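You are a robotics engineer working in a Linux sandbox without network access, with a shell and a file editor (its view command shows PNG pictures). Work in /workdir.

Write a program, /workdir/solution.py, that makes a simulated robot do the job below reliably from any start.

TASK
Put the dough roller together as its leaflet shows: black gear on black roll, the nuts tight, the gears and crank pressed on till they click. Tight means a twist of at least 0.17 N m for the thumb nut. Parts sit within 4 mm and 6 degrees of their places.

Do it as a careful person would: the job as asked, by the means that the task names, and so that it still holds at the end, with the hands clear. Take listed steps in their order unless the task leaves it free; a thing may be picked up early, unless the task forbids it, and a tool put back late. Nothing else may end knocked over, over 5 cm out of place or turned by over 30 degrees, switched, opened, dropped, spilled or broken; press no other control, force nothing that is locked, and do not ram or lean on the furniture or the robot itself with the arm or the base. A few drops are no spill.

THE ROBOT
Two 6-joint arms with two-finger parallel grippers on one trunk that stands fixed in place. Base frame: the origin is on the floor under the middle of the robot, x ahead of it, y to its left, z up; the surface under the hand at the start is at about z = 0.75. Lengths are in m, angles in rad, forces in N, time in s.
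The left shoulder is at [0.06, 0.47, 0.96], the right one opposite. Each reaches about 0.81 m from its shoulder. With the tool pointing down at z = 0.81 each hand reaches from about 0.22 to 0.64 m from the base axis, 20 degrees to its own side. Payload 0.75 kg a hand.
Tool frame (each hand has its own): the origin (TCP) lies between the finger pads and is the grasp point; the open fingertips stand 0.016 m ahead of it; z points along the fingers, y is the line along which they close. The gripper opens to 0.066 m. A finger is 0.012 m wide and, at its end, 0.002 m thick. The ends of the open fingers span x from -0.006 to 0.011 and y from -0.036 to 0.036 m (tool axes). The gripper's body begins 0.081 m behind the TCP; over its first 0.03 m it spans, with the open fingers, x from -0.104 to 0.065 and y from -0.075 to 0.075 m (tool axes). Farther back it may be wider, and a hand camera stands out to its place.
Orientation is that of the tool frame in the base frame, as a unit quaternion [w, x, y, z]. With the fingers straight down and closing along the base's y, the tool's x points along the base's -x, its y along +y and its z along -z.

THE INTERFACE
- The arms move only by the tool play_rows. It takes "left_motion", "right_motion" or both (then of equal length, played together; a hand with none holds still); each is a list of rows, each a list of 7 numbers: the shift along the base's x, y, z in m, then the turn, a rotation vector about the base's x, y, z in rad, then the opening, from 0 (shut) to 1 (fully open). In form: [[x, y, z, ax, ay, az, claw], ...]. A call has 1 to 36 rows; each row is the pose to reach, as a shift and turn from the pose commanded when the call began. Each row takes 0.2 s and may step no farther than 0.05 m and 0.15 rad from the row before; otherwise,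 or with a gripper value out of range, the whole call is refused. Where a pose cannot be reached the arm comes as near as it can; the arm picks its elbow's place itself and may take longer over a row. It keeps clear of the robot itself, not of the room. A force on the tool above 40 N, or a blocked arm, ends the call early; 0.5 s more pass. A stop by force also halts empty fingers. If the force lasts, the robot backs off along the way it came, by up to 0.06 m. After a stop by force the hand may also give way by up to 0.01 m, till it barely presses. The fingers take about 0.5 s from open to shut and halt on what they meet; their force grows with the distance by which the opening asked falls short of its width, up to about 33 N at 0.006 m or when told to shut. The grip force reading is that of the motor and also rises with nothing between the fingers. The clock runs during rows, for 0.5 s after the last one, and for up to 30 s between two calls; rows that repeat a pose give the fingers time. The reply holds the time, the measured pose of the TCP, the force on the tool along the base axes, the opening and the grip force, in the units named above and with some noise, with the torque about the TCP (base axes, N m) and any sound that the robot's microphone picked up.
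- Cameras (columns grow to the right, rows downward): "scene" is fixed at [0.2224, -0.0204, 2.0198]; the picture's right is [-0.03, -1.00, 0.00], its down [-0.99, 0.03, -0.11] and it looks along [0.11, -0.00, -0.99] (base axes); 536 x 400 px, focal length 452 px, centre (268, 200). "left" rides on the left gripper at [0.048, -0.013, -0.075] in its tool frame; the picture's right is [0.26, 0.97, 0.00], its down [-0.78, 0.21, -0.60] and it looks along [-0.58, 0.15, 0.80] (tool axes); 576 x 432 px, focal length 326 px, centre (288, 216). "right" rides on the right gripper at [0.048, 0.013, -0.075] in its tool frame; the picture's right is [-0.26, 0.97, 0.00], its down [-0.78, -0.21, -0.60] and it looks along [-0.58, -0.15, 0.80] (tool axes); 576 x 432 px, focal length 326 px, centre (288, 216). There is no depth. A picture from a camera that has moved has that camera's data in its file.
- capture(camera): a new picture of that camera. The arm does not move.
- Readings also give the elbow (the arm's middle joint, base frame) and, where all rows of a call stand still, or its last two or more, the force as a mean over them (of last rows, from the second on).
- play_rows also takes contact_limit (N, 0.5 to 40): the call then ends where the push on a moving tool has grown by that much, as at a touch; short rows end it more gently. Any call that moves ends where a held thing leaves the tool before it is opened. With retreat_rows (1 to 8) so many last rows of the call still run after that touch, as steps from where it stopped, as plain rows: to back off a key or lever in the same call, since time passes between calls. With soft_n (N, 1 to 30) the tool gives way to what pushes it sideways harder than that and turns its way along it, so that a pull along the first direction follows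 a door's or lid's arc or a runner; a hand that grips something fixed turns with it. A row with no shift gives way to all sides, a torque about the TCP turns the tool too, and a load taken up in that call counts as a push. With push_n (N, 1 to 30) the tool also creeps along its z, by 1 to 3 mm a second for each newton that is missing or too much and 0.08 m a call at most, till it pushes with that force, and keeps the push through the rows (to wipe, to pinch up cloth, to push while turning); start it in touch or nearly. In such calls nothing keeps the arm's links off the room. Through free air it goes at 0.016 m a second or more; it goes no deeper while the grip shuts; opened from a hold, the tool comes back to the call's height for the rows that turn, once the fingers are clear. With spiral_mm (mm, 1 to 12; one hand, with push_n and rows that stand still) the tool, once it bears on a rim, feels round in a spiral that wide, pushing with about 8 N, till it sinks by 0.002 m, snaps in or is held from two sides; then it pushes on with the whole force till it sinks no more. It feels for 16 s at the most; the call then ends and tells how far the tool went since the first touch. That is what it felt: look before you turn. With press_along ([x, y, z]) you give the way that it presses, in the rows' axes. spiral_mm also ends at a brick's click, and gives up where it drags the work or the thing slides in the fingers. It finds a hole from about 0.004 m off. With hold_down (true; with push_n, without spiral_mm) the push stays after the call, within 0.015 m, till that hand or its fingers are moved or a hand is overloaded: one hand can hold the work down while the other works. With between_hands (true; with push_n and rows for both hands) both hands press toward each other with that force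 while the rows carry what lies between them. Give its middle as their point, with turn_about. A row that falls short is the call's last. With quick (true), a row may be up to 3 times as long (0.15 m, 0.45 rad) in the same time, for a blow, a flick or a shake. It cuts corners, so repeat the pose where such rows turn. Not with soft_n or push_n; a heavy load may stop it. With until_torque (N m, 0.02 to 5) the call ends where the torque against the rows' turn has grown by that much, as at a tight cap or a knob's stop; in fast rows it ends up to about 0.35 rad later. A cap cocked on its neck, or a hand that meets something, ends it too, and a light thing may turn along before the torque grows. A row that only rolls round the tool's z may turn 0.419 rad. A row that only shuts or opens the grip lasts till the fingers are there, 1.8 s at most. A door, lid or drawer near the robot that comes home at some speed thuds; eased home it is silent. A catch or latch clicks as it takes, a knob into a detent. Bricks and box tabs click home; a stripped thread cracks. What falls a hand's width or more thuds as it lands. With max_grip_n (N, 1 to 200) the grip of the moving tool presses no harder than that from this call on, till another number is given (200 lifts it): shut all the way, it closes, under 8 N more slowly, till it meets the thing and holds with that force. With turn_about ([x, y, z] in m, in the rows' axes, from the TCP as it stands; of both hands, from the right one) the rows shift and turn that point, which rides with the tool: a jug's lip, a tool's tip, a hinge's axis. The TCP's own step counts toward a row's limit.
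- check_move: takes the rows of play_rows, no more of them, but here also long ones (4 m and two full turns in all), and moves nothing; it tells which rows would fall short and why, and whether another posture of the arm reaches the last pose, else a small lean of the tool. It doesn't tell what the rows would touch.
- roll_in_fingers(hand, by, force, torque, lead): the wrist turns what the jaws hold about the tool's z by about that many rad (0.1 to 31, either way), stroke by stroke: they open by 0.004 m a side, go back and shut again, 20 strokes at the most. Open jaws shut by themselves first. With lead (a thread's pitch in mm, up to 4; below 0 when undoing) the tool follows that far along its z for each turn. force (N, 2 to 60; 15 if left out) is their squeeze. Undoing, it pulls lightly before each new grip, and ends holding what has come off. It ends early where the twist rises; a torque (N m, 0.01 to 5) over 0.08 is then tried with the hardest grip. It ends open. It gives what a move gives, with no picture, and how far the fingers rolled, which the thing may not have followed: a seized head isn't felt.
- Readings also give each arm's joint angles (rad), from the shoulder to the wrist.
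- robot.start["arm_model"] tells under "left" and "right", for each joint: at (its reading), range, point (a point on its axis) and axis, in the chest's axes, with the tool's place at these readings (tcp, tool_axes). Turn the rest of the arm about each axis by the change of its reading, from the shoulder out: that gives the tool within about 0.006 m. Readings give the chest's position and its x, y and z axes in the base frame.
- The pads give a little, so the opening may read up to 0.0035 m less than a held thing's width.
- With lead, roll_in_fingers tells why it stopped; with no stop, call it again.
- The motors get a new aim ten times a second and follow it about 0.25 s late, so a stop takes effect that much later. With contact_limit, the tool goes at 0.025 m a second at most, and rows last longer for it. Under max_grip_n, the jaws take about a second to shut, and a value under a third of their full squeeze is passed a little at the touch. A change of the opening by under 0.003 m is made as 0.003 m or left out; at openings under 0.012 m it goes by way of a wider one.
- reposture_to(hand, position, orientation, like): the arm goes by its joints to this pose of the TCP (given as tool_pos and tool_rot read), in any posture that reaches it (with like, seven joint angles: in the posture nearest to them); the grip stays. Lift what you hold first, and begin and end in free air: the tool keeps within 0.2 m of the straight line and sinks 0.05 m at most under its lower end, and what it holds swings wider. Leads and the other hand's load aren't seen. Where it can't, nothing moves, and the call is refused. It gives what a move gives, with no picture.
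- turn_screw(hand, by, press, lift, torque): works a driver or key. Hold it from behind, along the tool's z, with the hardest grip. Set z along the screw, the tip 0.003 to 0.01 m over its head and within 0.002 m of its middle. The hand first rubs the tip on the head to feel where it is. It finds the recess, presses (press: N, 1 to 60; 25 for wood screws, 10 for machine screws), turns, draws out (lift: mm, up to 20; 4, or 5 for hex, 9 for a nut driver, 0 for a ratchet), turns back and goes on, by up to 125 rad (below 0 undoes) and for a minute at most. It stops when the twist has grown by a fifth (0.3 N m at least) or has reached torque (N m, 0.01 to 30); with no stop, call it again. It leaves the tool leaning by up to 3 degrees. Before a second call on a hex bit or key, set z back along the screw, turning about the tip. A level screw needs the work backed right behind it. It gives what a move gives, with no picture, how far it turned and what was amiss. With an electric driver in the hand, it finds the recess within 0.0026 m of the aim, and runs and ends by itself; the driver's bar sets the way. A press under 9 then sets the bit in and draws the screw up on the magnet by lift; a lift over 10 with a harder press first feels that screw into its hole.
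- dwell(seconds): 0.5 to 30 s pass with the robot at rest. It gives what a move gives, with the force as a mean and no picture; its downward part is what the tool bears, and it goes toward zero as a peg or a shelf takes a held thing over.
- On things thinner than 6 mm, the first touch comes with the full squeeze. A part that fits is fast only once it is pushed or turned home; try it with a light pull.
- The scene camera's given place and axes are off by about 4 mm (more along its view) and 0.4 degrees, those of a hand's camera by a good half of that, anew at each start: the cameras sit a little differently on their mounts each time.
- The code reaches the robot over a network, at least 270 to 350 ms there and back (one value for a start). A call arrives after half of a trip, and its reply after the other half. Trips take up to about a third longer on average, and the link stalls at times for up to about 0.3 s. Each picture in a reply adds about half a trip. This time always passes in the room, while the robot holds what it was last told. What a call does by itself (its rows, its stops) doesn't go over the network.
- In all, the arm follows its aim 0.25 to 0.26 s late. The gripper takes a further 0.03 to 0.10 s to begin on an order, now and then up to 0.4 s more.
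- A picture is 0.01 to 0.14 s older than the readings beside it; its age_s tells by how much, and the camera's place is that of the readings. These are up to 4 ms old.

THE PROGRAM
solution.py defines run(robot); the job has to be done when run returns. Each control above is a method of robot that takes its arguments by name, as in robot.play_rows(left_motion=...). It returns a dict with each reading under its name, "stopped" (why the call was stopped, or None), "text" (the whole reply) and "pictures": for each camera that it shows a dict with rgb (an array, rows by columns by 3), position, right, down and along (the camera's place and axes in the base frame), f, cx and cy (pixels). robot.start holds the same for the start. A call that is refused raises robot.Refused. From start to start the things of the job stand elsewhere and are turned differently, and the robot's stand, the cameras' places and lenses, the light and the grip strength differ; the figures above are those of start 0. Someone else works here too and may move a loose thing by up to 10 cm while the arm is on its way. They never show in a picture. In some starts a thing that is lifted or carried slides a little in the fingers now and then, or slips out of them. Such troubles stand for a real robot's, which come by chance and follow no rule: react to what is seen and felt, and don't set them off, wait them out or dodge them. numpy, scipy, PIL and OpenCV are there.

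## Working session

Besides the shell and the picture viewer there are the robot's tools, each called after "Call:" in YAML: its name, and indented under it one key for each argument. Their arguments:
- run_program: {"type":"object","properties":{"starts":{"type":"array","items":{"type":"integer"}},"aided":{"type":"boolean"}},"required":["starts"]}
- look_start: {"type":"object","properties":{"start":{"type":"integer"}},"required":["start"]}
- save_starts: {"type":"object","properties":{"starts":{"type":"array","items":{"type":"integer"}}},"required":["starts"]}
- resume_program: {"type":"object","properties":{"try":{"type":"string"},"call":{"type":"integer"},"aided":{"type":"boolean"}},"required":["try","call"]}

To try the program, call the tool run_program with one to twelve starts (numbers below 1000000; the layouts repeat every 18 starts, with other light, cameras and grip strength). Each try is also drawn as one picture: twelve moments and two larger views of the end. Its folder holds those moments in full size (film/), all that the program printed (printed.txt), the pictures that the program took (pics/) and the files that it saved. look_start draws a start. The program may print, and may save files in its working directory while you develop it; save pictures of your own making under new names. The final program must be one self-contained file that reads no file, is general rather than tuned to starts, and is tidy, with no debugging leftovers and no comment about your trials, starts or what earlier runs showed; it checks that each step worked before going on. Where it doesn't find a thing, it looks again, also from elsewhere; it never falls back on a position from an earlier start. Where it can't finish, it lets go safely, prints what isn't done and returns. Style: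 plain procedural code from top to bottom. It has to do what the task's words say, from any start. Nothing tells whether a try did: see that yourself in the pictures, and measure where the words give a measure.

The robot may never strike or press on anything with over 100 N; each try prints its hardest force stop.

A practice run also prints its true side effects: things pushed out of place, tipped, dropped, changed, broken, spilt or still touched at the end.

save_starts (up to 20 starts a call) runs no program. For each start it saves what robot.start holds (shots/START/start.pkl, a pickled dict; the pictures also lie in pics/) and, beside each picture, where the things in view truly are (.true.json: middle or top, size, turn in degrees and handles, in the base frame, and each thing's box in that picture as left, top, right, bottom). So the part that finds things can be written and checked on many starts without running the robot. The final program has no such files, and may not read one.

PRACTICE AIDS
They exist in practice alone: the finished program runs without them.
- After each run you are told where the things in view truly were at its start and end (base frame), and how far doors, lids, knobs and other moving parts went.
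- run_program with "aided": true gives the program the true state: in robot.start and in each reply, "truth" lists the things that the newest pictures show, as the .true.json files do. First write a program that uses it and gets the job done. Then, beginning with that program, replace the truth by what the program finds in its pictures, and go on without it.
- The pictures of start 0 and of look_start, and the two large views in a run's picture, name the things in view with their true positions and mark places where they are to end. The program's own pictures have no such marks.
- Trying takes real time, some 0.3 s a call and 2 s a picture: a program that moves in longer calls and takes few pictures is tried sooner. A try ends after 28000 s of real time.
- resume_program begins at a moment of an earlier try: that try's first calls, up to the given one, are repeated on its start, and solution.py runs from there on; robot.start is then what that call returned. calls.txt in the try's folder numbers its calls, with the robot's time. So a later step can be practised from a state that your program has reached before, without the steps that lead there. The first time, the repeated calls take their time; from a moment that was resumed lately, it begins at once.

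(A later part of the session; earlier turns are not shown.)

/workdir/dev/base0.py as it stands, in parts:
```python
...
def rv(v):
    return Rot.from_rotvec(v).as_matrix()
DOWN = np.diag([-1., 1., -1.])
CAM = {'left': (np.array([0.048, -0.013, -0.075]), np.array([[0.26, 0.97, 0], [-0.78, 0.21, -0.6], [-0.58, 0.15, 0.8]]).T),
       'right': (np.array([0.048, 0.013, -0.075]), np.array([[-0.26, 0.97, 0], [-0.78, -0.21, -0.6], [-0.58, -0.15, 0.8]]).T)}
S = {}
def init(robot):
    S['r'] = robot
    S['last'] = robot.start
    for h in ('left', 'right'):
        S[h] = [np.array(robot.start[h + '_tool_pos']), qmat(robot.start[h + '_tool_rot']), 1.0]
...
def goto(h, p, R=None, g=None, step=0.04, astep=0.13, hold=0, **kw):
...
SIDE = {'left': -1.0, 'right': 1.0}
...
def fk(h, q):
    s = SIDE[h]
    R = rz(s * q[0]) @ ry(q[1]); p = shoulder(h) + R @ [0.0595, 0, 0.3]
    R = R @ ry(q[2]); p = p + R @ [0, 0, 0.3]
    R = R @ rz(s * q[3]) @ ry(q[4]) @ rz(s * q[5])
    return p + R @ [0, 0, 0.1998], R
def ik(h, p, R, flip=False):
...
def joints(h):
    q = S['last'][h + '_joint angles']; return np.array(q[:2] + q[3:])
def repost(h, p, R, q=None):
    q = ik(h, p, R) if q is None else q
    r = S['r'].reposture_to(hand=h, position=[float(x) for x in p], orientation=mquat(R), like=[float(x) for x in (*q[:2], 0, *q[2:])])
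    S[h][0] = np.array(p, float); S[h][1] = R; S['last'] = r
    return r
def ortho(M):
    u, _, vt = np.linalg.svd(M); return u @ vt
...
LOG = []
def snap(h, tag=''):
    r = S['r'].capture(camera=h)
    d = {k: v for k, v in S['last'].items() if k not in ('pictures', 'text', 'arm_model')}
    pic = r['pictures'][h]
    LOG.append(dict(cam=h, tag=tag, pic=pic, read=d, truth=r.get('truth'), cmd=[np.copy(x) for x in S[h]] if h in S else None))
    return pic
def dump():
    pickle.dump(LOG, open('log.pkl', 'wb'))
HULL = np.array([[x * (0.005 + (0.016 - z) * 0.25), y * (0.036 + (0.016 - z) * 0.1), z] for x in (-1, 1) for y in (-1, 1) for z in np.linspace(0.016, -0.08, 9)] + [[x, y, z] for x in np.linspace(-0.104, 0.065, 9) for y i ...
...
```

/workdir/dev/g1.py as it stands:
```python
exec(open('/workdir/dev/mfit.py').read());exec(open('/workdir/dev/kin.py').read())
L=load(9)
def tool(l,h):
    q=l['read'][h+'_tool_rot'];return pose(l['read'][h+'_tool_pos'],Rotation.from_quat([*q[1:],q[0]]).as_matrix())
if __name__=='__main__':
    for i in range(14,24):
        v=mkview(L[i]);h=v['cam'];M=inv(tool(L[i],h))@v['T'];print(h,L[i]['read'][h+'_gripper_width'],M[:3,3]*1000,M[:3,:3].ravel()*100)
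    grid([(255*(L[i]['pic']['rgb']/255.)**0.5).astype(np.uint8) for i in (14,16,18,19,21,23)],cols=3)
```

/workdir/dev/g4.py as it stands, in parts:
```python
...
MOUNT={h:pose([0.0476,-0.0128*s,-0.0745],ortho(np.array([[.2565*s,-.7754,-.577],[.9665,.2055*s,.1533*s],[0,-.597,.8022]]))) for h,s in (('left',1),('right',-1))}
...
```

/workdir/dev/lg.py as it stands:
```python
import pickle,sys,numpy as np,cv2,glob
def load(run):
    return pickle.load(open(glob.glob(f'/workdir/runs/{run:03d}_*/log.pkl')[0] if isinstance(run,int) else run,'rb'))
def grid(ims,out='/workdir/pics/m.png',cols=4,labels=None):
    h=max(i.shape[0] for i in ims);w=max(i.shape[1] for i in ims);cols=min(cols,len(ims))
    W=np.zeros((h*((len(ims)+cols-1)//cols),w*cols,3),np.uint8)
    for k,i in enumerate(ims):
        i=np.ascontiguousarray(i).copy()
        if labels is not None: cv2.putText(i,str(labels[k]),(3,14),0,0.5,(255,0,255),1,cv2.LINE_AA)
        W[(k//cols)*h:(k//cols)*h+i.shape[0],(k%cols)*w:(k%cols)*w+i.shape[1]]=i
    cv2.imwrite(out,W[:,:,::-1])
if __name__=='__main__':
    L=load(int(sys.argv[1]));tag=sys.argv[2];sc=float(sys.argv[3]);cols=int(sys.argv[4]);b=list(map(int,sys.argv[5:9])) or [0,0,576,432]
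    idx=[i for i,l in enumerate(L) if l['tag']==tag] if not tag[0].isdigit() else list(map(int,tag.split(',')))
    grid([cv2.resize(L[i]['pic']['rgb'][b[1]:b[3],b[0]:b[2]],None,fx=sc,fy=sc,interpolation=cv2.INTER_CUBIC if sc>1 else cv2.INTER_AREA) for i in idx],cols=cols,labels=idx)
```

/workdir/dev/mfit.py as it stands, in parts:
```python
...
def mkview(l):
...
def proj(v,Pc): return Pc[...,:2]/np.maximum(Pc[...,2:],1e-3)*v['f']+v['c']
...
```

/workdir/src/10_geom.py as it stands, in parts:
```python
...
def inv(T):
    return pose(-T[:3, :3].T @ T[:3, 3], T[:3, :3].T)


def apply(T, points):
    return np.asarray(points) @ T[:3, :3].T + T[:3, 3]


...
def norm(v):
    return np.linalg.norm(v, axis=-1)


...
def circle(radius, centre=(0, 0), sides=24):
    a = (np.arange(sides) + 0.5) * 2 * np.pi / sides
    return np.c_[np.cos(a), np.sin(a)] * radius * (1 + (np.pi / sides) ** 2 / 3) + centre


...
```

View /workdir/pics/m.png

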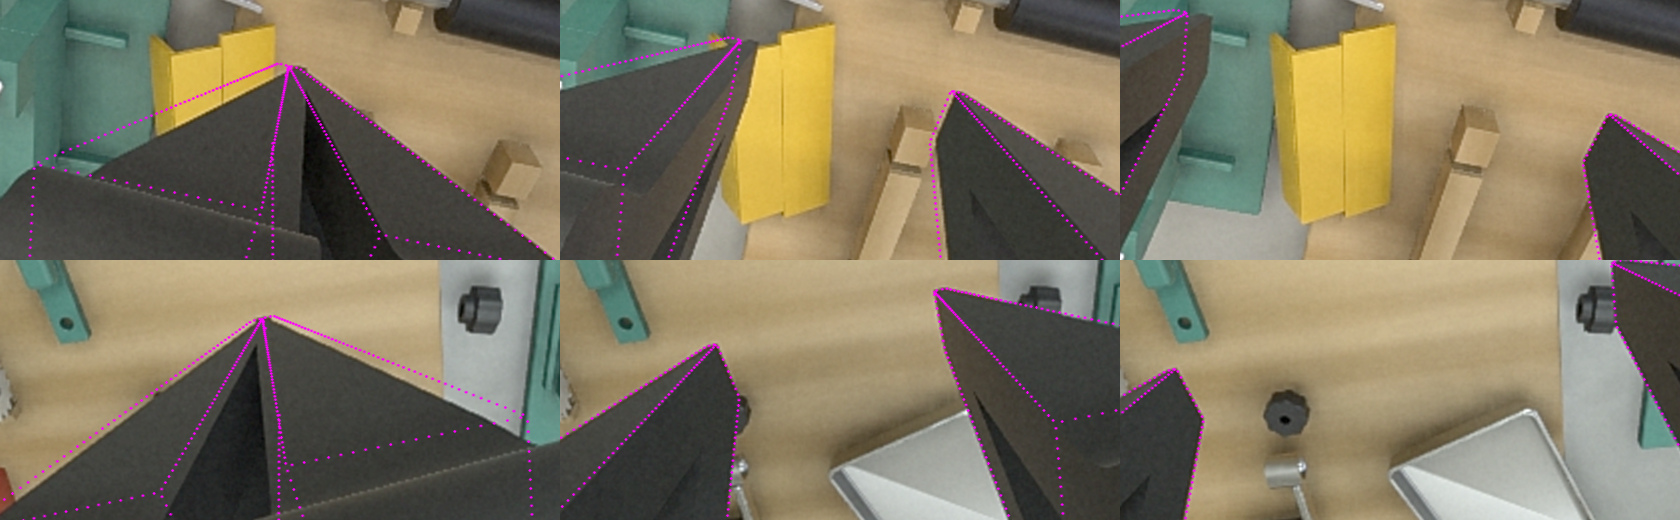

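```bash
cd /workdir
cat > dev/e1.py <<'E'
REC = []
def rec(h, tag):
    REC.append(dict(tag=tag, h=h, cmd=[np.copy(x) for x in S[h]], read={k: v for k, v in S['last'].items() if k not in ('pictures', 'arm_model', 'truth', 'text')}))
def cands(h, T, dists, els, rng, n=1500):
    out = []
    r = ortho(CAM[h][1]) @ np.array([0, -0.2, 1]); r /= np.linalg.norm(r)
    for k in range(n):
        az, el, dist = rng.uniform(0, 6.28), np.radians(rng.uniform(*els)), rng.uniform(*dists)
        d = -np.array([np.cos(el) * np.cos(az), np.cos(el) * np.sin(az), np.sin(el)])
        R = rv(d * rng.uniform(0, 6.28)) @ Rot.align_vectors([d], [r])[0].as_matrix()
        p = T - d * dist - R @ CAM[h][0]
        P = p + HULL @ R.T
        if P[:, 2].min() < 0.95 or P[:, 0].max() > 0.7 or P[:, 0].min() < 0.15: continue
        for flip in (False, True):
            q = ik(h, p, R, flip)
            if q is not None and abs(q[3]) < 1.5 and q[1] < 1.0 and q[2] > 0.45 and -1.2 < q[4] < 2.05 and abs(q[5]) < 2.9 and abs(q[4]) > 0.2: out.append(q)
    return np.array(out)
def run(robot):
    init(robot)
    tr = robot.start['truth']; rng = np.random.default_rng(0)
    F = np.array([t for t in tr if t['name'] == 'roller frame'][0]['centre'])
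    LOG.append(dict(cam='start', tag='start', start={k: v for k, v in robot.start.items() if k != 'arm_model'}))
    try:
        repost('right', [0.2, -0.6, 1.15], DOWN)
        repost('left', [0.2, 0.6, 1.15], DOWN)
        snap('scene')
        for h in ('left', 'right'):
            s = -SIDE[h]
            Q = cands(h, F, (0.27, 0.36), (40, 89), rng); W = np.array([2, 2, 1.5, 1, 1.5, 0.5]); ch = [Q[np.argmin(((Q - joints(h)) ** 2 * W ** 2).sum(1))]]
            for k in range(5): ch.append(Q[np.argmax(np.min([((Q - c) ** 2 * W ** 2).sum(1) for c in ch], 0))])
            todo = [('frame', q) for q in sorted(ch, key=lambda q: q[5])]
            spots = [(0.36, 0.12), (0.42, 0.36), (0.66, 0.4), (0.68, 0.15)] if h == 'left' else [(0.36, 0.12), (0.38, 0.35), (0.42, 0.58), (0.68, 0.58), (0.7, 0.35), (0.68, 0.12)]
            for x, y in spots:
                Q = cands(h, np.array([x, y * s, 0.76]), (0.36, 0.42), (60, 89), rng, 500)
                if len(Q): todo.append(('survey', Q[np.argmin(((Q - todo[-1][1]) ** 2 * W ** 2).sum(1))]))
            for tag, q in todo:
                try: repost(h, *fk(h, q), q)
                except robot.Refused as e:
                    print('refused', tag, q.round(2), str(e)[:100]); continue
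                if ident_on(F):
                    rec(h, 'repost')
                    for sg in (1, -1):
                        sg = sg * rng.choice([-1, 1], 6) if sg == 1 else -last
                        last = sg
                        goto(h, *fk(h, q - sg * 0.07), step=0.02, astep=0.06, hold=1)
                        goto(h, *fk(h, q), step=0.02, astep=0.06, hold=3); rec(h, sg)
                else: goto(h, *fk(h, q), hold=1)
                snap(h, tag)
            repost(h, [0.2, 0.6 * s, 1.15], DOWN)
    finally:
        dump(); pickle.dump(REC, open('rec.pkl', 'wb'))
def ident_on(F):
    return round(F[0] * 1000) % 3 == 0
E
cat dev/base0.py dev/sv.py dev/e1.py > solution.py; grep frame truth.txt | cut -c1-45
```

```text
   roller frame [0.452, 0.04, 0.807] [0.25, 0
   roller frame [0.577, 0.015, 0.807] [0.25, 
   roller frame [0.462, 0.05, 0.807] [0.25, 0
   roller frame [0.525, 0.04, 0.807] [0.25, 0
   roller frame [0.467, -0.006, 0.807] [0.25,
   roller frame [0.522, -0.029, 0.807] [0.25,
   roller frame [0.51, 0.052, 0.807] [0.25, 0
   roller frame [0.464, 0.044, 0.807] [0.25, 
   roller frame [0.458, 0.047, 0.807] [0.25, 
   roller frame [0.504, -0.018, 0.807] [0.25,
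   roller frame [0.522, -0.027, 0.807] [0.25,
   roller frame [0.447, 0.042, 0.807] [0.25, 
   roller frame [0.548, 0.035, 0.807] [0.25, 
   roller frame [0.557, 0.042, 0.807] [0.25, 
   roller frame [0.455, -0.066, 0.807] [0.25,
   roller frame [0.46, -0.084, 0.807] [0.25, 
   roller frame [0.475, 0.04, 0.807] [0.25, 0
   roller frame [0.524, -0.055, 0.807] [0.25,
```

Call:
run_program:
  starts: [0,1,2,3,4,5,6,7,8]
  aided: true

```text
start 0: the program ran to its end; ended at 101 s after 71 calls; force stops 2, the hardest at 49 N; side effects: none; picture: runs/011_start0/film.png
truly, at the start (base frame, m): roller frame middle [0.452, 0.04, 0.807], turned -89.0 degrees; flour catcher middle [0.514, -0.195, 0.767], turned 61.0 degrees; finger guard middle [0.631, 0.026, 0.752], turned 146.0 degrees; feed chute middle [0.594, 0.238, 0.778], turned 112.0 degrees; bearing block middle [0.306, 0.051, 0.763], turned 67.0 degrees; clamp bar middle [0.325, -0.482, 0.768], turned 82.0 degrees; bearing block middle [0.375, -0.245, 0.771], turned -90.0 degrees; clamp bar middle [0.375, -0.35, 0.768], turned -90.0 degrees; drive roll middle [0.327, 0.353, 0.779], turned 175.0 degrees; idler roll middle [0.39, 0.361, 0.779], turned 175.0 degrees; gear cover middle [0.592, -0.579, 0.766], turned -127.0 degrees; thumb nut middle [0.664, -0.347, 0.758], turned -6.0 degrees; thumb nut middle [0.303, -0.224, 0.766], turned -46.0 degrees; thumb nut middle [0.307, -0.123, 0.758], turned 148.0 degrees; thumb nut middle [0.587, -0.4, 0.766], turned 174.0 degrees; white roll gear middle [0.445, -0.41, 0.775], turned -180.0 degrees
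truly, at the end (base frame, m): roller frame middle [0.452, 0.04, 0.807], turned -89.0 degrees; flour catcher middle [0.514, -0.195, 0.767], turned 61.0 degrees; finger guard middle [0.631, 0.026, 0.752], turned 146.0 degrees; feed chute middle [0.594, 0.238, 0.778], turned 112.0 degrees; bearing block middle [0.306, 0.051, 0.763], turned 67.0 degrees; clamp bar middle [0.325, -0.482, 0.768], turned 82.0 degrees; bearing block middle [0.375, -0.245, 0.771], turned -90.0 degrees; clamp bar middle [0.375, -0.35, 0.768], turned -90.0 degrees; drive roll middle [0.327, 0.353, 0.779], turned 175.0 degrees; idler roll middle [0.39, 0.361, 0.779], turned 175.0 degrees; gear cover middle [0.592, -0.579, 0.766], turned -127.0 degrees; thumb nut middle [0.664, -0.347, 0.758], turned -6.0 degrees; thumb nut middle [0.303, -0.224, 0.766], turned -46.0 degrees; thumb nut middle [0.307, -0.123, 0.758], turned 148.0 degrees; thumb nut middle [0.587, -0.4, 0.766], turned 174.0 degrees; white roll gear middle [0.445, -0.41, 0.775], turned -180.0 degrees

start 1: the program ran to its end; ended at 102 s after 71 calls; force stops 3, the hardest at 50 N; side effects: none; picture: runs/011_start1/film.png
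truly, at the start (base frame, m): roller frame middle [0.577, 0.015, 0.807], turned -84.0 degrees; flour catcher middle [0.722, -0.203, 0.766], turned 77.0 degrees; finger guard middle [0.572, 0.438, 0.756], turned 15.0 degrees; feed chute middle [0.663, 0.42, 0.785], turned 119.0 degrees; bearing block middle [0.76, -0.348, 0.763], turned 41.0 degrees; clamp bar middle [0.644, -0.514, 0.766], turned -117.0 degrees; bearing block middle [0.544, -0.229, 0.771], turned -164.0 degrees; clamp bar middle [0.475, -0.35, 0.768], turned -90.0 degrees; drive roll middle [0.42, 0.324, 0.779], turned -177.0 degrees; idler roll middle [0.481, 0.341, 0.779], turned -177.0 degrees; gear cover middle [0.554, -0.582, 0.806], turned 93.0 degrees; thumb nut middle [0.439, -0.049, 0.758], turned 56.0 degrees; thumb nut middle [0.63, -0.401, 0.766], turned 94.0 degrees; thumb nut middle [0.388, -0.322, 0.766], turned 41.0 degrees; thumb nut middle [0.453, -0.387, 0.766], turned -83.0 degrees; white roll gear middle [0.545, -0.41, 0.775], turned 180.0 degrees
truly, at the end (base frame, m): roller frame middle [0.577, 0.015, 0.807], turned -84.0 degrees; flour catcher middle [0.722, -0.203, 0.766], turned 77.0 degrees; finger guard middle [0.572, 0.438, 0.756], turned 15.0 degrees; feed chute middle [0.663, 0.42, 0.785], turned 119.0 degrees; bearing block middle [0.76, -0.348, 0.763], turned 41.0 degrees; clamp bar middle [0.644, -0.514, 0.766], turned -117.0 degrees; bearing block middle [0.544, -0.229, 0.771], turned -164.0 degrees; clamp bar middle [0.475, -0.35, 0.768], turned -90.0 degrees; drive roll middle [0.42, 0.324, 0.779], turned -177.0 degrees; idler roll middle [0.481, 0.341, 0.779], turned -177.0 degrees; gear cover middle [0.554, -0.582, 0.806], turned 93.0 degrees; thumb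 nut middle [0.439, -0.049, 0.758], turned 56.0 degrees; thumb nut middle [0.63, -0.401, 0.766], turned 94.0 degrees; thumb nut middle [0.388, -0.322, 0.766], turned 41.0 degrees; thumb nut middle [0.453, -0.387, 0.766], turned -83.0 degrees; white roll gear middle [0.545, -0.41, 0.775], turned 180.0 degrees

start 2: the program ran to its end; ended at 248 s after 137 calls; force stops 2, the hardest at 50 N; side effects: none; picture: runs/011_start2/film.png
truly, at the start (base frame, m): roller frame middle [0.462, 0.05, 0.807], turned -88.0 degrees; flour catcher middle [0.623, -0.127, 0.764], turned -14.0 degrees; finger guard middle [0.671, 0.253, 0.752], turned -99.0 degrees; feed chute middle [0.563, 0.331, 0.803], turned -87.0 degrees; bearing block middle [0.303, -0.22, 0.771], turned -153.0 degrees; clamp bar middle [0.399, -0.25, 0.768], turned -73.0 degrees; bearing block middle [0.304, -0.066, 0.763], turned -55.0 degrees; clamp bar middle [0.373, -0.356, 0.768], turned -90.0 degrees; drive roll middle [0.315, 0.316, 0.779], turned -176.0 degrees; idler roll middle [0.376, 0.334, 0.779], turned -176.0 degrees; gear cover middle [0.293, -0.457, 0.814], turned 155.0 degrees; thumb nut middle [0.466, -0.372, 0.766], turned 117.0 degrees; thumb nut middle [0.403, -0.546, 0.758], turned -1.0 degrees; thumb nut middle [0.663, -0.441, 0.758], turned -162.0 degrees; thumb nut middle [0.407, -0.133, 0.758], turned -23.0 degrees; white roll gear middle [0.444, -0.415, 0.775], turned -180.0 degrees
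truly, at the end (base frame, m): roller frame middle [0.462, 0.05, 0.807], turned -88.0 degrees; flour catcher middle [0.623, -0.127, 0.764], turned -14.0 degrees; finger guard middle [0.671, 0.253, 0.752], turned -99.0 degrees; feed chute middle [0.563, 0.331, 0.803], turned -87.0 degrees; bearing block middle [0.303, -0.22, 0.771], turned -153.0 degrees; clamp bar middle [0.399, -0.25, 0.768], turned -73.0 degrees; bearing block middle [0.304, -0.066, 0.763], turned -55.0 degrees; clamp bar middle [0.373, -0.356, 0.768], turned -90.0 degrees; drive roll middle [0.315, 0.316, 0.779], turned -176.0 degrees; idler roll middle [0.376, 0.334, 0.779], turned -176.0 degrees; gear cover middle [0.293, -0.457, 0.814], turned 155.0 degrees; thumb nut middle [0.466, -0.372, 0.766], turned 117.0 degrees; thumb nut middle [0.403, -0.546, 0.758], turned -1.0 degrees; thumb nut middle [0.663, -0.441, 0.758], turned -162.0 degrees; thumb nut middle [0.407, -0.133, 0.758], turned -23.0 degrees; white roll gear middle [0.444, -0.415, 0.775], turned -180.0 degrees

start 3: the program ran to its end; ended at 245 s after 137 calls; force stops 2, the hardest at 48 N; side effects: none; picture: runs/011_start3/film.png
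truly, at the start (base frame, m): roller frame middle [0.525, 0.04, 0.807], turned -90.0 degrees; flour catcher middle [0.627, -0.169, 0.767], turned -67.0 degrees; finger guard middle [0.526, 0.197, 0.762], turned -169.0 degrees; feed chute middle [0.386, 0.169, 0.781], turned -13.0 degrees; bearing block middle [0.369, -0.018, 0.763], turned 92.0 degrees; clamp bar middle [0.385, -0.156, 0.768], turned 78.0 degrees; bearing block middle [0.693, -0.333, 0.769], turned -24.0 degrees; clamp bar middle [0.442, -0.326, 0.768], turned -87.0 degrees; drive roll middle [0.368, 0.317, 0.779], turned 180.0 degrees; idler roll middle [0.43, 0.33, 0.779], turned 180.0 degrees; gear cover middle [0.589, -0.437, 0.814], turned 172.0 degrees; thumb nut middle [0.353, -0.08, 0.758], turned -33.0 degrees; thumb nut middle [0.545, -0.284, 0.766], turned 141.0 degrees; thumb nut middle [0.505, -0.115, 0.762], turned -11.0 degrees; thumb nut middle [0.679, -0.481, 0.762], turned 4.0 degrees; white roll gear middle [0.515, -0.382, 0.775], turned -177.0 degrees
truly, at the end (base frame, m): roller frame middle [0.525, 0.04, 0.807], turned -90.0 degrees; flour catcher middle [0.627, -0.169, 0.767], turned -67.0 degrees; finger guard middle [0.526, 0.197, 0.762], turned -169.0 degrees; feed chute middle [0.386, 0.169, 0.781], turned -13.0 degrees; bearing block middle [0.369, -0.018, 0.763], turned 92.0 degrees; clamp bar middle [0.385, -0.156, 0.768], turned 78.0 degrees; bearing block middle [0.693, -0.333, 0.769], turned -24.0 degrees; clamp bar middle [0.442, -0.326, 0.768], turned -87.0 degrees; drive roll middle [0.368, 0.317, 0.779], turned 180.0 degrees; idler roll middle [0.43, 0.33, 0.779], turned 180.0 degrees; gear cover middle [0.589, -0.437, 0.814], turned 172.0 degrees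; thumb nut middle [0.353, -0.08, 0.758], turned -33.0 degrees; thumb nut middle [0.545, -0.284, 0.766], turned 141.0 degrees; thumb nut middle [0.505, -0.115, 0.762], turned -11.0 degrees; thumb nut middle [0.679, -0.481, 0.762], turned 4.0 degrees; white roll gear middle [0.515, -0.382, 0.775], turned -177.0 degrees

start 4: the program ran to its end; ended at 103 s after 71 calls; force stops 0; side effects: none; picture: runs/011_start4/film.png
truly, at the start (base frame, m): roller frame middle [0.467, -0.006, 0.807], turned -85.0 degrees; flour catcher middle [0.518, -0.23, 0.767], turned -166.0 degrees; finger guard middle [0.31, -0.059, 0.752], turned 117.0 degrees; feed chute middle [0.607, 0.282, 0.774], turned 127.0 degrees; bearing block middle [0.35, -0.205, 0.77], turned -16.0 degrees; clamp bar middle [0.309, -0.516, 0.768], turned -108.0 degrees; bearing block middle [0.734, -0.387, 0.763], turned 29.0 degrees; clamp bar middle [0.375, -0.4, 0.768], turned -90.0 degrees; drive roll middle [0.303, 0.274, 0.779], turned -180.0 degrees; idler roll middle [0.365, 0.289, 0.779], turned -180.0 degrees; gear cover middle [0.685, -0.594, 0.806], turned -176.0 degrees; thumb nut middle [0.516, -0.458, 0.766], turned -58.0 degrees; thumb nut middle [0.393, -0.609, 0.758], turned 147.0 degrees; thumb nut middle [0.293, -0.257, 0.766], turned -89.0 degrees; thumb nut middle [0.28, -0.645, 0.758], turned -167.0 degrees; white roll gear middle [0.445, -0.46, 0.775], turned 180.0 degrees
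truly, at the end (base frame, m): roller frame middle [0.467, -0.006, 0.807], turned -85.0 degrees; flour catcher middle [0.518, -0.23, 0.767], turned -166.0 degrees; finger guard middle [0.31, -0.059, 0.752], turned 117.0 degrees; feed chute middle [0.607, 0.282, 0.774], turned 127.0 degrees; bearing block middle [0.35, -0.205, 0.77], turned -16.0 degrees; clamp bar middle [0.309, -0.516, 0.768], turned -108.0 degrees; bearing block middle [0.734, -0.387, 0.763], turned 29.0 degrees; clamp bar middle [0.375, -0.4, 0.768], turned -90.0 degrees; drive roll middle [0.303, 0.274, 0.779], turned -180.0 degrees; idler roll middle [0.365, 0.289, 0.779], turned -180.0 degrees; gear cover middle [0.685, -0.594, 0.806], turned -176.0 degrees; thumb nut middle [0.516, -0.458, 0.766], turned -58.0 degrees; thumb nut middle [0.393, -0.609, 0.758], turned 147.0 degrees; thumb nut middle [0.293, -0.257, 0.766], turned -89.0 degrees; thumb nut middle [0.28, -0.645, 0.758], turned -167.0 degrees; white roll gear middle [0.445, -0.46, 0.775], turned 180.0 degrees

start 5: the program ran to its end; ended at 258 s after 137 calls; force stops 0; side effects: none; picture: runs/011_start5/film.png
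truly, at the start (base frame, m): roller frame middle [0.522, -0.029, 0.807], turned -84.0 degrees; flour catcher middle [0.722, -0.234, 0.764], turned -175.0 degrees; finger guard middle [0.602, 0.377, 0.756], turned -3.0 degrees; feed chute middle [0.67, 0.274, 0.769], turned -60.0 degrees; bearing block middle [0.36, 0.015, 0.763], turned -136.0 degrees; clamp bar middle [0.322, -0.565, 0.76], turned -6.0 degrees; bearing block middle [0.565, -0.516, 0.771], turned 176.0 degrees; clamp bar middle [0.452, -0.371, 0.768], turned -91.0 degrees; drive roll middle [0.368, 0.274, 0.779], turned -179.0 degrees; idler roll middle [0.43, 0.289, 0.779], turned -179.0 degrees; gear cover middle [0.491, -0.609, 0.806], turned 89.0 degrees; thumb nut middle [0.432, -0.326, 0.766], turned 14.0 degrees; thumb nut middle [0.356, -0.275, 0.762], turned -123.0 degrees; thumb nut middle [0.565, -0.448, 0.766], turned -154.0 degrees; thumb nut middle [0.416, -0.566, 0.758], turned 39.0 degrees; white roll gear middle [0.521, -0.432, 0.775], turned 179.0 degrees
truly, at the end (base frame, m): roller frame middle [0.522, -0.029, 0.807], turned -84.0 degrees; flour catcher middle [0.722, -0.234, 0.764], turned -175.0 degrees; finger guard middle [0.602, 0.377, 0.756], turned -3.0 degrees; feed chute middle [0.67, 0.274, 0.769], turned -60.0 degrees; bearing block middle [0.36, 0.015, 0.763], turned -136.0 degrees; clamp bar middle [0.322, -0.565, 0.76], turned -6.0 degrees; bearing block middle [0.565, -0.516, 0.771], turned 176.0 degrees; clamp bar middle [0.452, -0.371, 0.768], turned -91.0 degrees; drive roll middle [0.368, 0.274, 0.779], turned -179.0 degrees; idler roll middle [0.43, 0.289, 0.779], turned -179.0 degrees; gear cover middle [0.491, -0.609, 0.806], turned 89.0 degrees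; thumb nut middle [0.432, -0.326, 0.766], turned 14.0 degrees; thumb nut middle [0.356, -0.275, 0.762], turned -123.0 degrees; thumb nut middle [0.565, -0.448, 0.766], turned -154.0 degrees; thumb nut middle [0.416, -0.566, 0.758], turned 39.0 degrees; white roll gear middle [0.521, -0.432, 0.775], turned 179.0 degrees

start 6: the program ran to its end; ended at 255 s after 137 calls; force stops 2, the hardest at 46 N; side effects: none; picture: runs/011_start6/film.png
truly, at the start (base frame, m): roller frame middle [0.51, 0.052, 0.807], turned -89.0 degrees; flour catcher middle [0.564, -0.214, 0.767], turned -11.0 degrees; finger guard middle [0.508, 0.416, 0.772], turned 155.0 degrees; feed chute middle [0.724, 0.278, 0.765], turned -178.0 degrees; bearing block middle [0.359, -0.096, 0.763], turned 68.0 degrees; clamp bar middle [0.6, -0.577, 0.76], turned -48.0 degrees; bearing block middle [0.342, -0.26, 0.771], turned 123.0 degrees; clamp bar middle [0.425, -0.35, 0.768], turned -90.0 degrees; drive roll middle [0.377, 0.331, 0.779], turned -176.0 degrees; idler roll middle [0.438, 0.349, 0.779], turned -176.0 degrees; gear cover middle [0.569, -0.453, 0.814], turned -5.0 degrees; thumb nut middle [0.53, -0.337, 0.766], turned -137.0 degrees; thumb nut middle [0.379, -0.575, 0.758], turned 39.0 degrees; thumb nut middle [0.409, -0.162, 0.766], turned 140.0 degrees; thumb nut middle [0.358, -0.42, 0.766], turned -98.0 degrees; white roll gear middle [0.495, -0.41, 0.775], turned -180.0 degrees
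truly, at the end (base frame, m): roller frame middle [0.51, 0.052, 0.807], turned -89.0 degrees; flour catcher middle [0.564, -0.214, 0.767], turned -11.0 degrees; finger guard middle [0.508, 0.416, 0.772], turned 155.0 degrees; feed chute middle [0.724, 0.278, 0.765], turned -178.0 degrees; bearing block middle [0.359, -0.096, 0.763], turned 68.0 degrees; clamp bar middle [0.6, -0.577, 0.76], turned -48.0 degrees; bearing block middle [0.342, -0.26, 0.771], turned 123.0 degrees; clamp bar middle [0.425, -0.35, 0.768], turned -90.0 degrees; drive roll middle [0.377, 0.331, 0.779], turned -176.0 degrees; idler roll middle [0.438, 0.349, 0.779], turned -176.0 degrees; gear cover middle [0.569, -0.453, 0.814], turned -5.0 degrees; thumb nut middle [0.53, -0.337, 0.766], turned -137.0 degrees; thumb nut middle [0.379, -0.575, 0.758], turned 39.0 degrees; thumb nut middle [0.409, -0.162, 0.766], turned 140.0 degrees; thumb nut middle [0.358, -0.42, 0.766], turned -98.0 degrees; white roll gear middle [0.495, -0.41, 0.775], turned -180.0 degrees

start 7: the program ran to its end; ended at 95 s after 71 calls; force stops 2, the hardest at 52 N; side effects: none; picture: runs/011_start7/film.png
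truly, at the start (base frame, m): roller frame middle [0.464, 0.044, 0.807], turned -96.0 degrees; flour catcher middle [0.57, -0.196, 0.767], turned -178.0 degrees; finger guard middle [0.705, 0.325, 0.752], turned -100.0 degrees; feed chute middle [0.633, 0.162, 0.765], turned 124.0 degrees; bearing block middle [0.29, -0.178, 0.771], turned -128.0 degrees; clamp bar middle [0.425, -0.53, 0.764], turned -120.0 degrees; bearing block middle [0.724, -0.286, 0.763], turned 4.0 degrees; clamp bar middle [0.375, -0.35, 0.768], turned -90.0 degrees; drive roll middle [0.315, 0.334, 0.779], turned -178.0 degrees; idler roll middle [0.376, 0.35, 0.779], turned -178.0 degrees; gear cover middle [0.44, -0.181, 0.814], turned -10.0 degrees; thumb nut middle [0.431, -0.286, 0.766], turned 91.0 degrees; thumb nut middle [0.564, -0.446, 0.766], turned -22.0 degrees; thumb nut middle [0.534, -0.599, 0.758], turned 148.0 degrees; thumb nut middle [0.368, -0.282, 0.766], turned -73.0 degrees; white roll gear middle [0.445, -0.41, 0.775], turned -180.0 degrees
truly, at the end (base frame, m): roller frame middle [0.464, 0.044, 0.807], turned -96.0 degrees; flour catcher middle [0.57, -0.196, 0.767], turned -178.0 degrees; finger guard middle [0.705, 0.325, 0.752], turned -100.0 degrees; feed chute middle [0.633, 0.162, 0.765], turned 124.0 degrees; bearing block middle [0.29, -0.178, 0.771], turned -128.0 degrees; clamp bar middle [0.425, -0.53, 0.764], turned -120.0 degrees; bearing block middle [0.724, -0.286, 0.763], turned 4.0 degrees; clamp bar middle [0.375, -0.35, 0.768], turned -90.0 degrees; drive roll middle [0.315, 0.334, 0.779], turned -178.0 degrees; idler roll middle [0.376, 0.35, 0.779], turned -178.0 degrees; gear cover middle [0.44, -0.181, 0.814], turned -10.0 degrees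; thumb nut middle [0.431, -0.286, 0.766], turned 91.0 degrees; thumb nut middle [0.564, -0.446, 0.766], turned -22.0 degrees; thumb nut middle [0.534, -0.599, 0.758], turned 148.0 degrees; thumb nut middle [0.368, -0.282, 0.766], turned -73.0 degrees; white roll gear middle [0.445, -0.41, 0.775], turned -180.0 degrees

start 8: the program ran to its end; ended at 97 s after 71 calls; force stops 2, the hardest at 50 N; side effects: none; picture: runs/011_start8/film.png
truly, at the start (base frame, m): roller frame middle [0.458, 0.047, 0.807], turned -90.0 degrees; flour catcher middle [0.608, -0.197, 0.767], turned 73.0 degrees; finger guard middle [0.494, 0.331, 0.788], turned -86.0 degrees; feed chute middle [0.581, 0.172, 0.769], turned 107.0 degrees; bearing block middle [0.679, -0.317, 0.763], turned 41.0 degrees; clamp bar middle [0.252, -0.258, 0.758], turned 172.0 degrees; bearing block middle [0.33, 0.008, 0.763], turned -171.0 degrees; clamp bar middle [0.375, -0.35, 0.768], turned -90.0 degrees; drive roll middle [0.321, 0.319, 0.779], turned -176.0 degrees; idler roll middle [0.382, 0.337, 0.779], turned -176.0 degrees; gear cover middle [0.717, -0.415, 0.806], turned -101.0 degrees; thumb nut middle [0.591, -0.533, 0.758], turned -52.0 degrees; thumb nut middle [0.392, -0.292, 0.766], turned 111.0 degrees; thumb nut middle [0.446, -0.222, 0.766], turned -157.0 degrees; thumb nut middle [0.302, -0.538, 0.758], turned -98.0 degrees; white roll gear middle [0.445, -0.41, 0.775], turned 180.0 degrees
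truly, at the end (base frame, m): roller frame middle [0.458, 0.047, 0.807], turned -90.0 degrees; flour catcher middle [0.608, -0.197, 0.767], turned 73.0 degrees; finger guard middle [0.494, 0.331, 0.788], turned -86.0 degrees; feed chute middle [0.581, 0.172, 0.769], turned 107.0 degrees; bearing block middle [0.679, -0.317, 0.763], turned 41.0 degrees; clamp bar middle [0.252, -0.258, 0.758], turned 172.0 degrees; bearing block middle [0.33, 0.008, 0.763], turned -171.0 degrees; clamp bar middle [0.375, -0.35, 0.768], turned -90.0 degrees; drive roll middle [0.321, 0.319, 0.779], turned -176.0 degrees; idler roll middle [0.382, 0.337, 0.779], turned -176.0 degrees; gear cover middle [0.717, -0.415, 0.806], turned -101.0 degrees; thumb nut middle [0.591, -0.533, 0.758], turned -52.0 degrees; thumb nut middle [0.392, -0.292, 0.766], turned 111.0 degrees; thumb nut middle [0.446, -0.222, 0.766], turned -157.0 degrees; thumb nut middle [0.302, -0.538, 0.758], turned -98.0 degrees; white roll gear middle [0.445, -0.41, 0.775], turned 180.0 degrees
```

```bash
cd /workdir
cat runs/011_start0/printed.txt | head; cat > dev/j4.py <<'E'
import sys;sys.path.insert(0,'dev')
from base0 import *
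np.set_printoptions(precision=2,suppress=True,linewidth=170)
for n in (2,3,6):
  for r in pickle.load(open(f'runs/011_start{n}/rec.pkl','rb')):
    h=r['h']
    if r['read']['stopped'] or np.linalg.norm(r['read'][h+'_contact_force'])>15: print(n,h,r['tag'],r['read']['stopped'],r['read'][h+'_joint angles'],r['read'][h+'_contact_force'],r['read'][h+'_tool_pos'],r['cmd'][0])
for n in (0,1,7,8):
  for l in pickle.load(open(f'runs/011_start{n}/log.pkl','rb'))[2:]:
    h=l['cam'];r=l['read']
    if r['stopped'] or np.linalg.norm(r[h+'_contact_force'])>15: print(n,h,l['tag'],r['stopped'],r[h+'_joint angles'],r[h+'_contact_force'],r[h+'_tool_pos'],l['cmd'][0])
E
python3 dev/j4.py; grep -v -E "s (reposture_to|play_rows|capture)$" runs/011_start0/calls.txt | head; ls runs/011_start0 runs/011_start0/film
```

```text
7 right survey None [-0.178, 0.602, 0.0, 0.916, 0.398, 1.503, 1.049] [-10.5, 23.3, -2.8] [0.607, -0.4906, 1.0063] [ 0.6  -0.55  1.02]
runs/011_start0:
calls.txt
film
film.png
log.pkl
pics
printed.txt
rec.pkl
solution.py

runs/011_start0/film:
00_0s.png
01_6s.png
02_11s.png
03_25s.png
04_37s.png
05_43s.png
06_58s.png
07_63s.png
08_76s.png
09_86s.png
10_91s.png
11_101s.png
```

```bash
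cd /workdir && cat > dev/j4.py <<'E'
import sys;sys.path.insert(0,'dev')
from base0 import *
np.set_printoptions(precision=2,suppress=True,linewidth=170)
for n in (0,1,7,8,4):
  L=pickle.load(open(f'runs/011_start{n}/log.pkl','rb'))
  for i,l in enumerate(L[2:],2):
    h=l['cam'];r=l['read'];e=np.linalg.norm(np.array(r[h+'_tool_pos'])-l['cmd'][0])
    if e>0.025: print(n,i,h,l['tag'],r['clock'],r['stopped'],r[h+'_joint angles'],r[h+'_tool_pos'],l['cmd'][0],'prev',L[i-1]['read'][h+'_joint angles'])
for n in (2,3,6):
  R=pickle.load(open(f'runs/011_start{n}/rec.pkl','rb'))
  for i,r in enumerate(R):
    h=r['h'];e=np.linalg.norm(np.array(r['read'][h+'_tool_pos'])-r['cmd'][0])
    if e>0.03 and isinstance(r['tag'],str): print(n,h,r['read']['clock'],r['read']['stopped'],r['read'][h+'_joint angles'],r['read'][h+'_tool_pos'],r['cmd'][0])
E
python3 dev/j4.py 2>&1 | tail -20
```

```text
1 13 right frame 59.5 None [0.48, 0.496, 0.0, 1.36, 0.443, 0.702, -2.714] [0.5638, -0.1451, 0.9565] [ 0.56 -0.15  0.99] prev [0.941, 0.894, 0.0, 0.468, -0.443, 1.295, -2.787]
1 14 right frame 64.0 None [1.073, 0.375, 0.0, 1.557, -0.96, 0.606, -2.7] [0.4171, -0.008, 0.9926] [ 0.42 -0.01  1.02] prev [0.48, 0.496, 0.0, 1.36, 0.443, 0.702, -2.714]
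1 16 right frame 73.9 None [0.597, 0.307, 0.0, 1.665, 0.562, 0.337, 2.745] [0.5161, -0.1175, 0.9859] [ 0.52 -0.12  1.01] prev [0.637, 0.386, 0.0, 1.288, 0.384, 1.121, 0.368]
1 18 right survey 81.5 None [0.873, 0.698, 0.0, 0.679, -0.002, 1.695, 2.841] [0.4114, -0.0513, 1.0097] [ 0.41 -0.05  1.04] prev [0.833, 0.822, 0.0, 0.667, -0.138, 1.089, 2.786]
1 21 right survey 92.2 None [-0.194, 0.618, 0.0, 0.916, 0.243, 1.7, 1.051] [0.5632, -0.5207, 0.988] [ 0.6  -0.55  1.02] prev [-0.077, 0.62, 0.0, 0.918, 0.063, 2.011, 1.154]
1 22 right survey 95.5 None [-0.079, 0.513, 0.0, 1.042, 0.583, 1.428, 0.99] [0.5971, -0.4031, 1.0322] [ 0.59 -0.4   1.06] prev [-0.194, 0.618, 0.0, 0.916, 0.243, 1.7, 1.051]
7 16 right frame 69.1 None [1.005, 0.279, 0.0, 1.62, -0.211, 0.504, 2.787] [0.3769, -0.009, 0.9898] [ 0.38 -0.01  1.02] prev [0.471, 0.33, 0.0, 1.606, 1.089, 1.038, 0.878]
7 18 right survey 76.1 None [0.876, 0.698, 0.0, 0.679, 0.0, 1.696, 2.847] [0.4101, -0.0505, 1.0095] [ 0.41 -0.05  1.04] prev [0.97, 0.742, 0.0, 0.623, -0.103, 1.309, 2.892]
7 21 right survey 86.2 None [-0.178, 0.602, 0.0, 0.916, 0.398, 1.503, 1.049] [0.607, -0.4906, 1.0063] [ 0.6  -0.55  1.02] prev [-0.075, 0.616, 0.0, 0.925, 0.061, 2.005, 1.154]
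7 22 right survey 89.1 None [-0.077, 0.513, 0.0, 1.044, 0.576, 1.426, 0.991] [0.5973, -0.4034, 1.0312] [ 0.59 -0.4   1.06] prev [-0.178, 0.602, 0.0, 0.916, 0.398, 1.503, 1.049]
```

View /workdir/runs/011_start7/film.png

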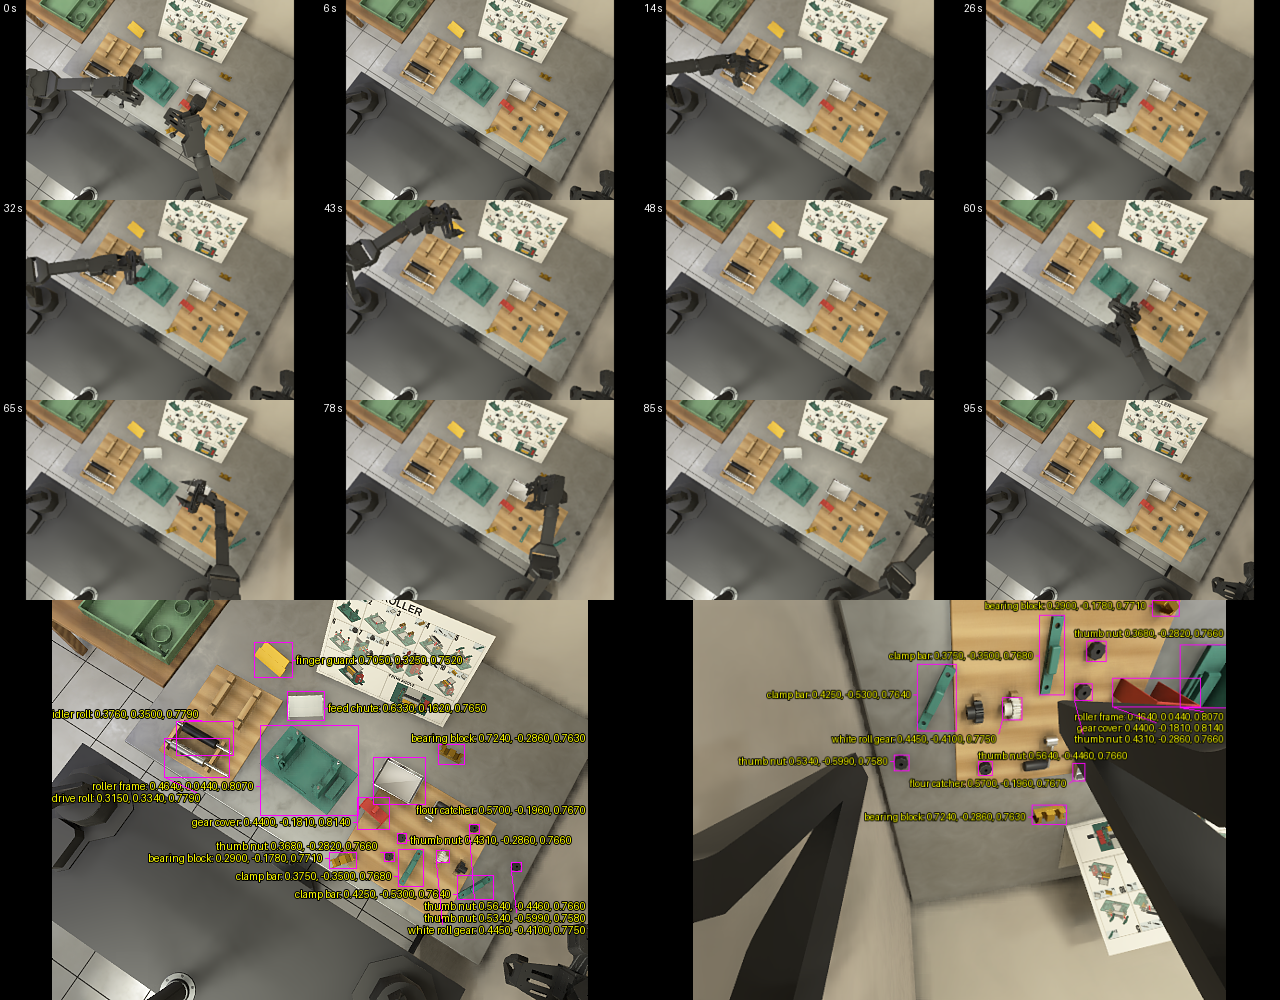

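```bash
cd /workdir
cat > dev/s1.py <<'E'
exec(open('/workdir/dev/mfit.py').read())
def top(v,z=0.75,sc=500,lo=(0.0,-0.85),hi=(1.2,0.75)):
    x=np.arange(hi[0],lo[0],-1/sc);y=np.arange(hi[1],lo[1],-1/sc)
    P=np.stack([*np.meshgrid(x,y,indexing='ij'),np.full((len(x),len(y)),z)],-1)
    uv=proj(v,apply(inv(v['T']),P)).astype('f4');im=cv2.remap(v['rgb'],uv[...,0],uv[...,1],cv2.INTER_CUBIC)
    for a in np.arange(0,1.2,0.1):
        for b in np.arange(-0.8,0.75,0.1): cv2.circle(im,(int((hi[1]-b)*sc),int((hi[0]-a)*sc)),1 if abs(b)>0.01 and abs(a-0.5)>0.01 else 2,(255,0,255),-1)
    return im
if __name__=='__main__':
    grid([top(mkview(load(f'runs/011_start{n}/log.pkl')[1])) for n in (0,1,4,5)],cols=2,labels=(0,1,4,5))
E
python3 dev/s1.py
```

```text
(no output)
```

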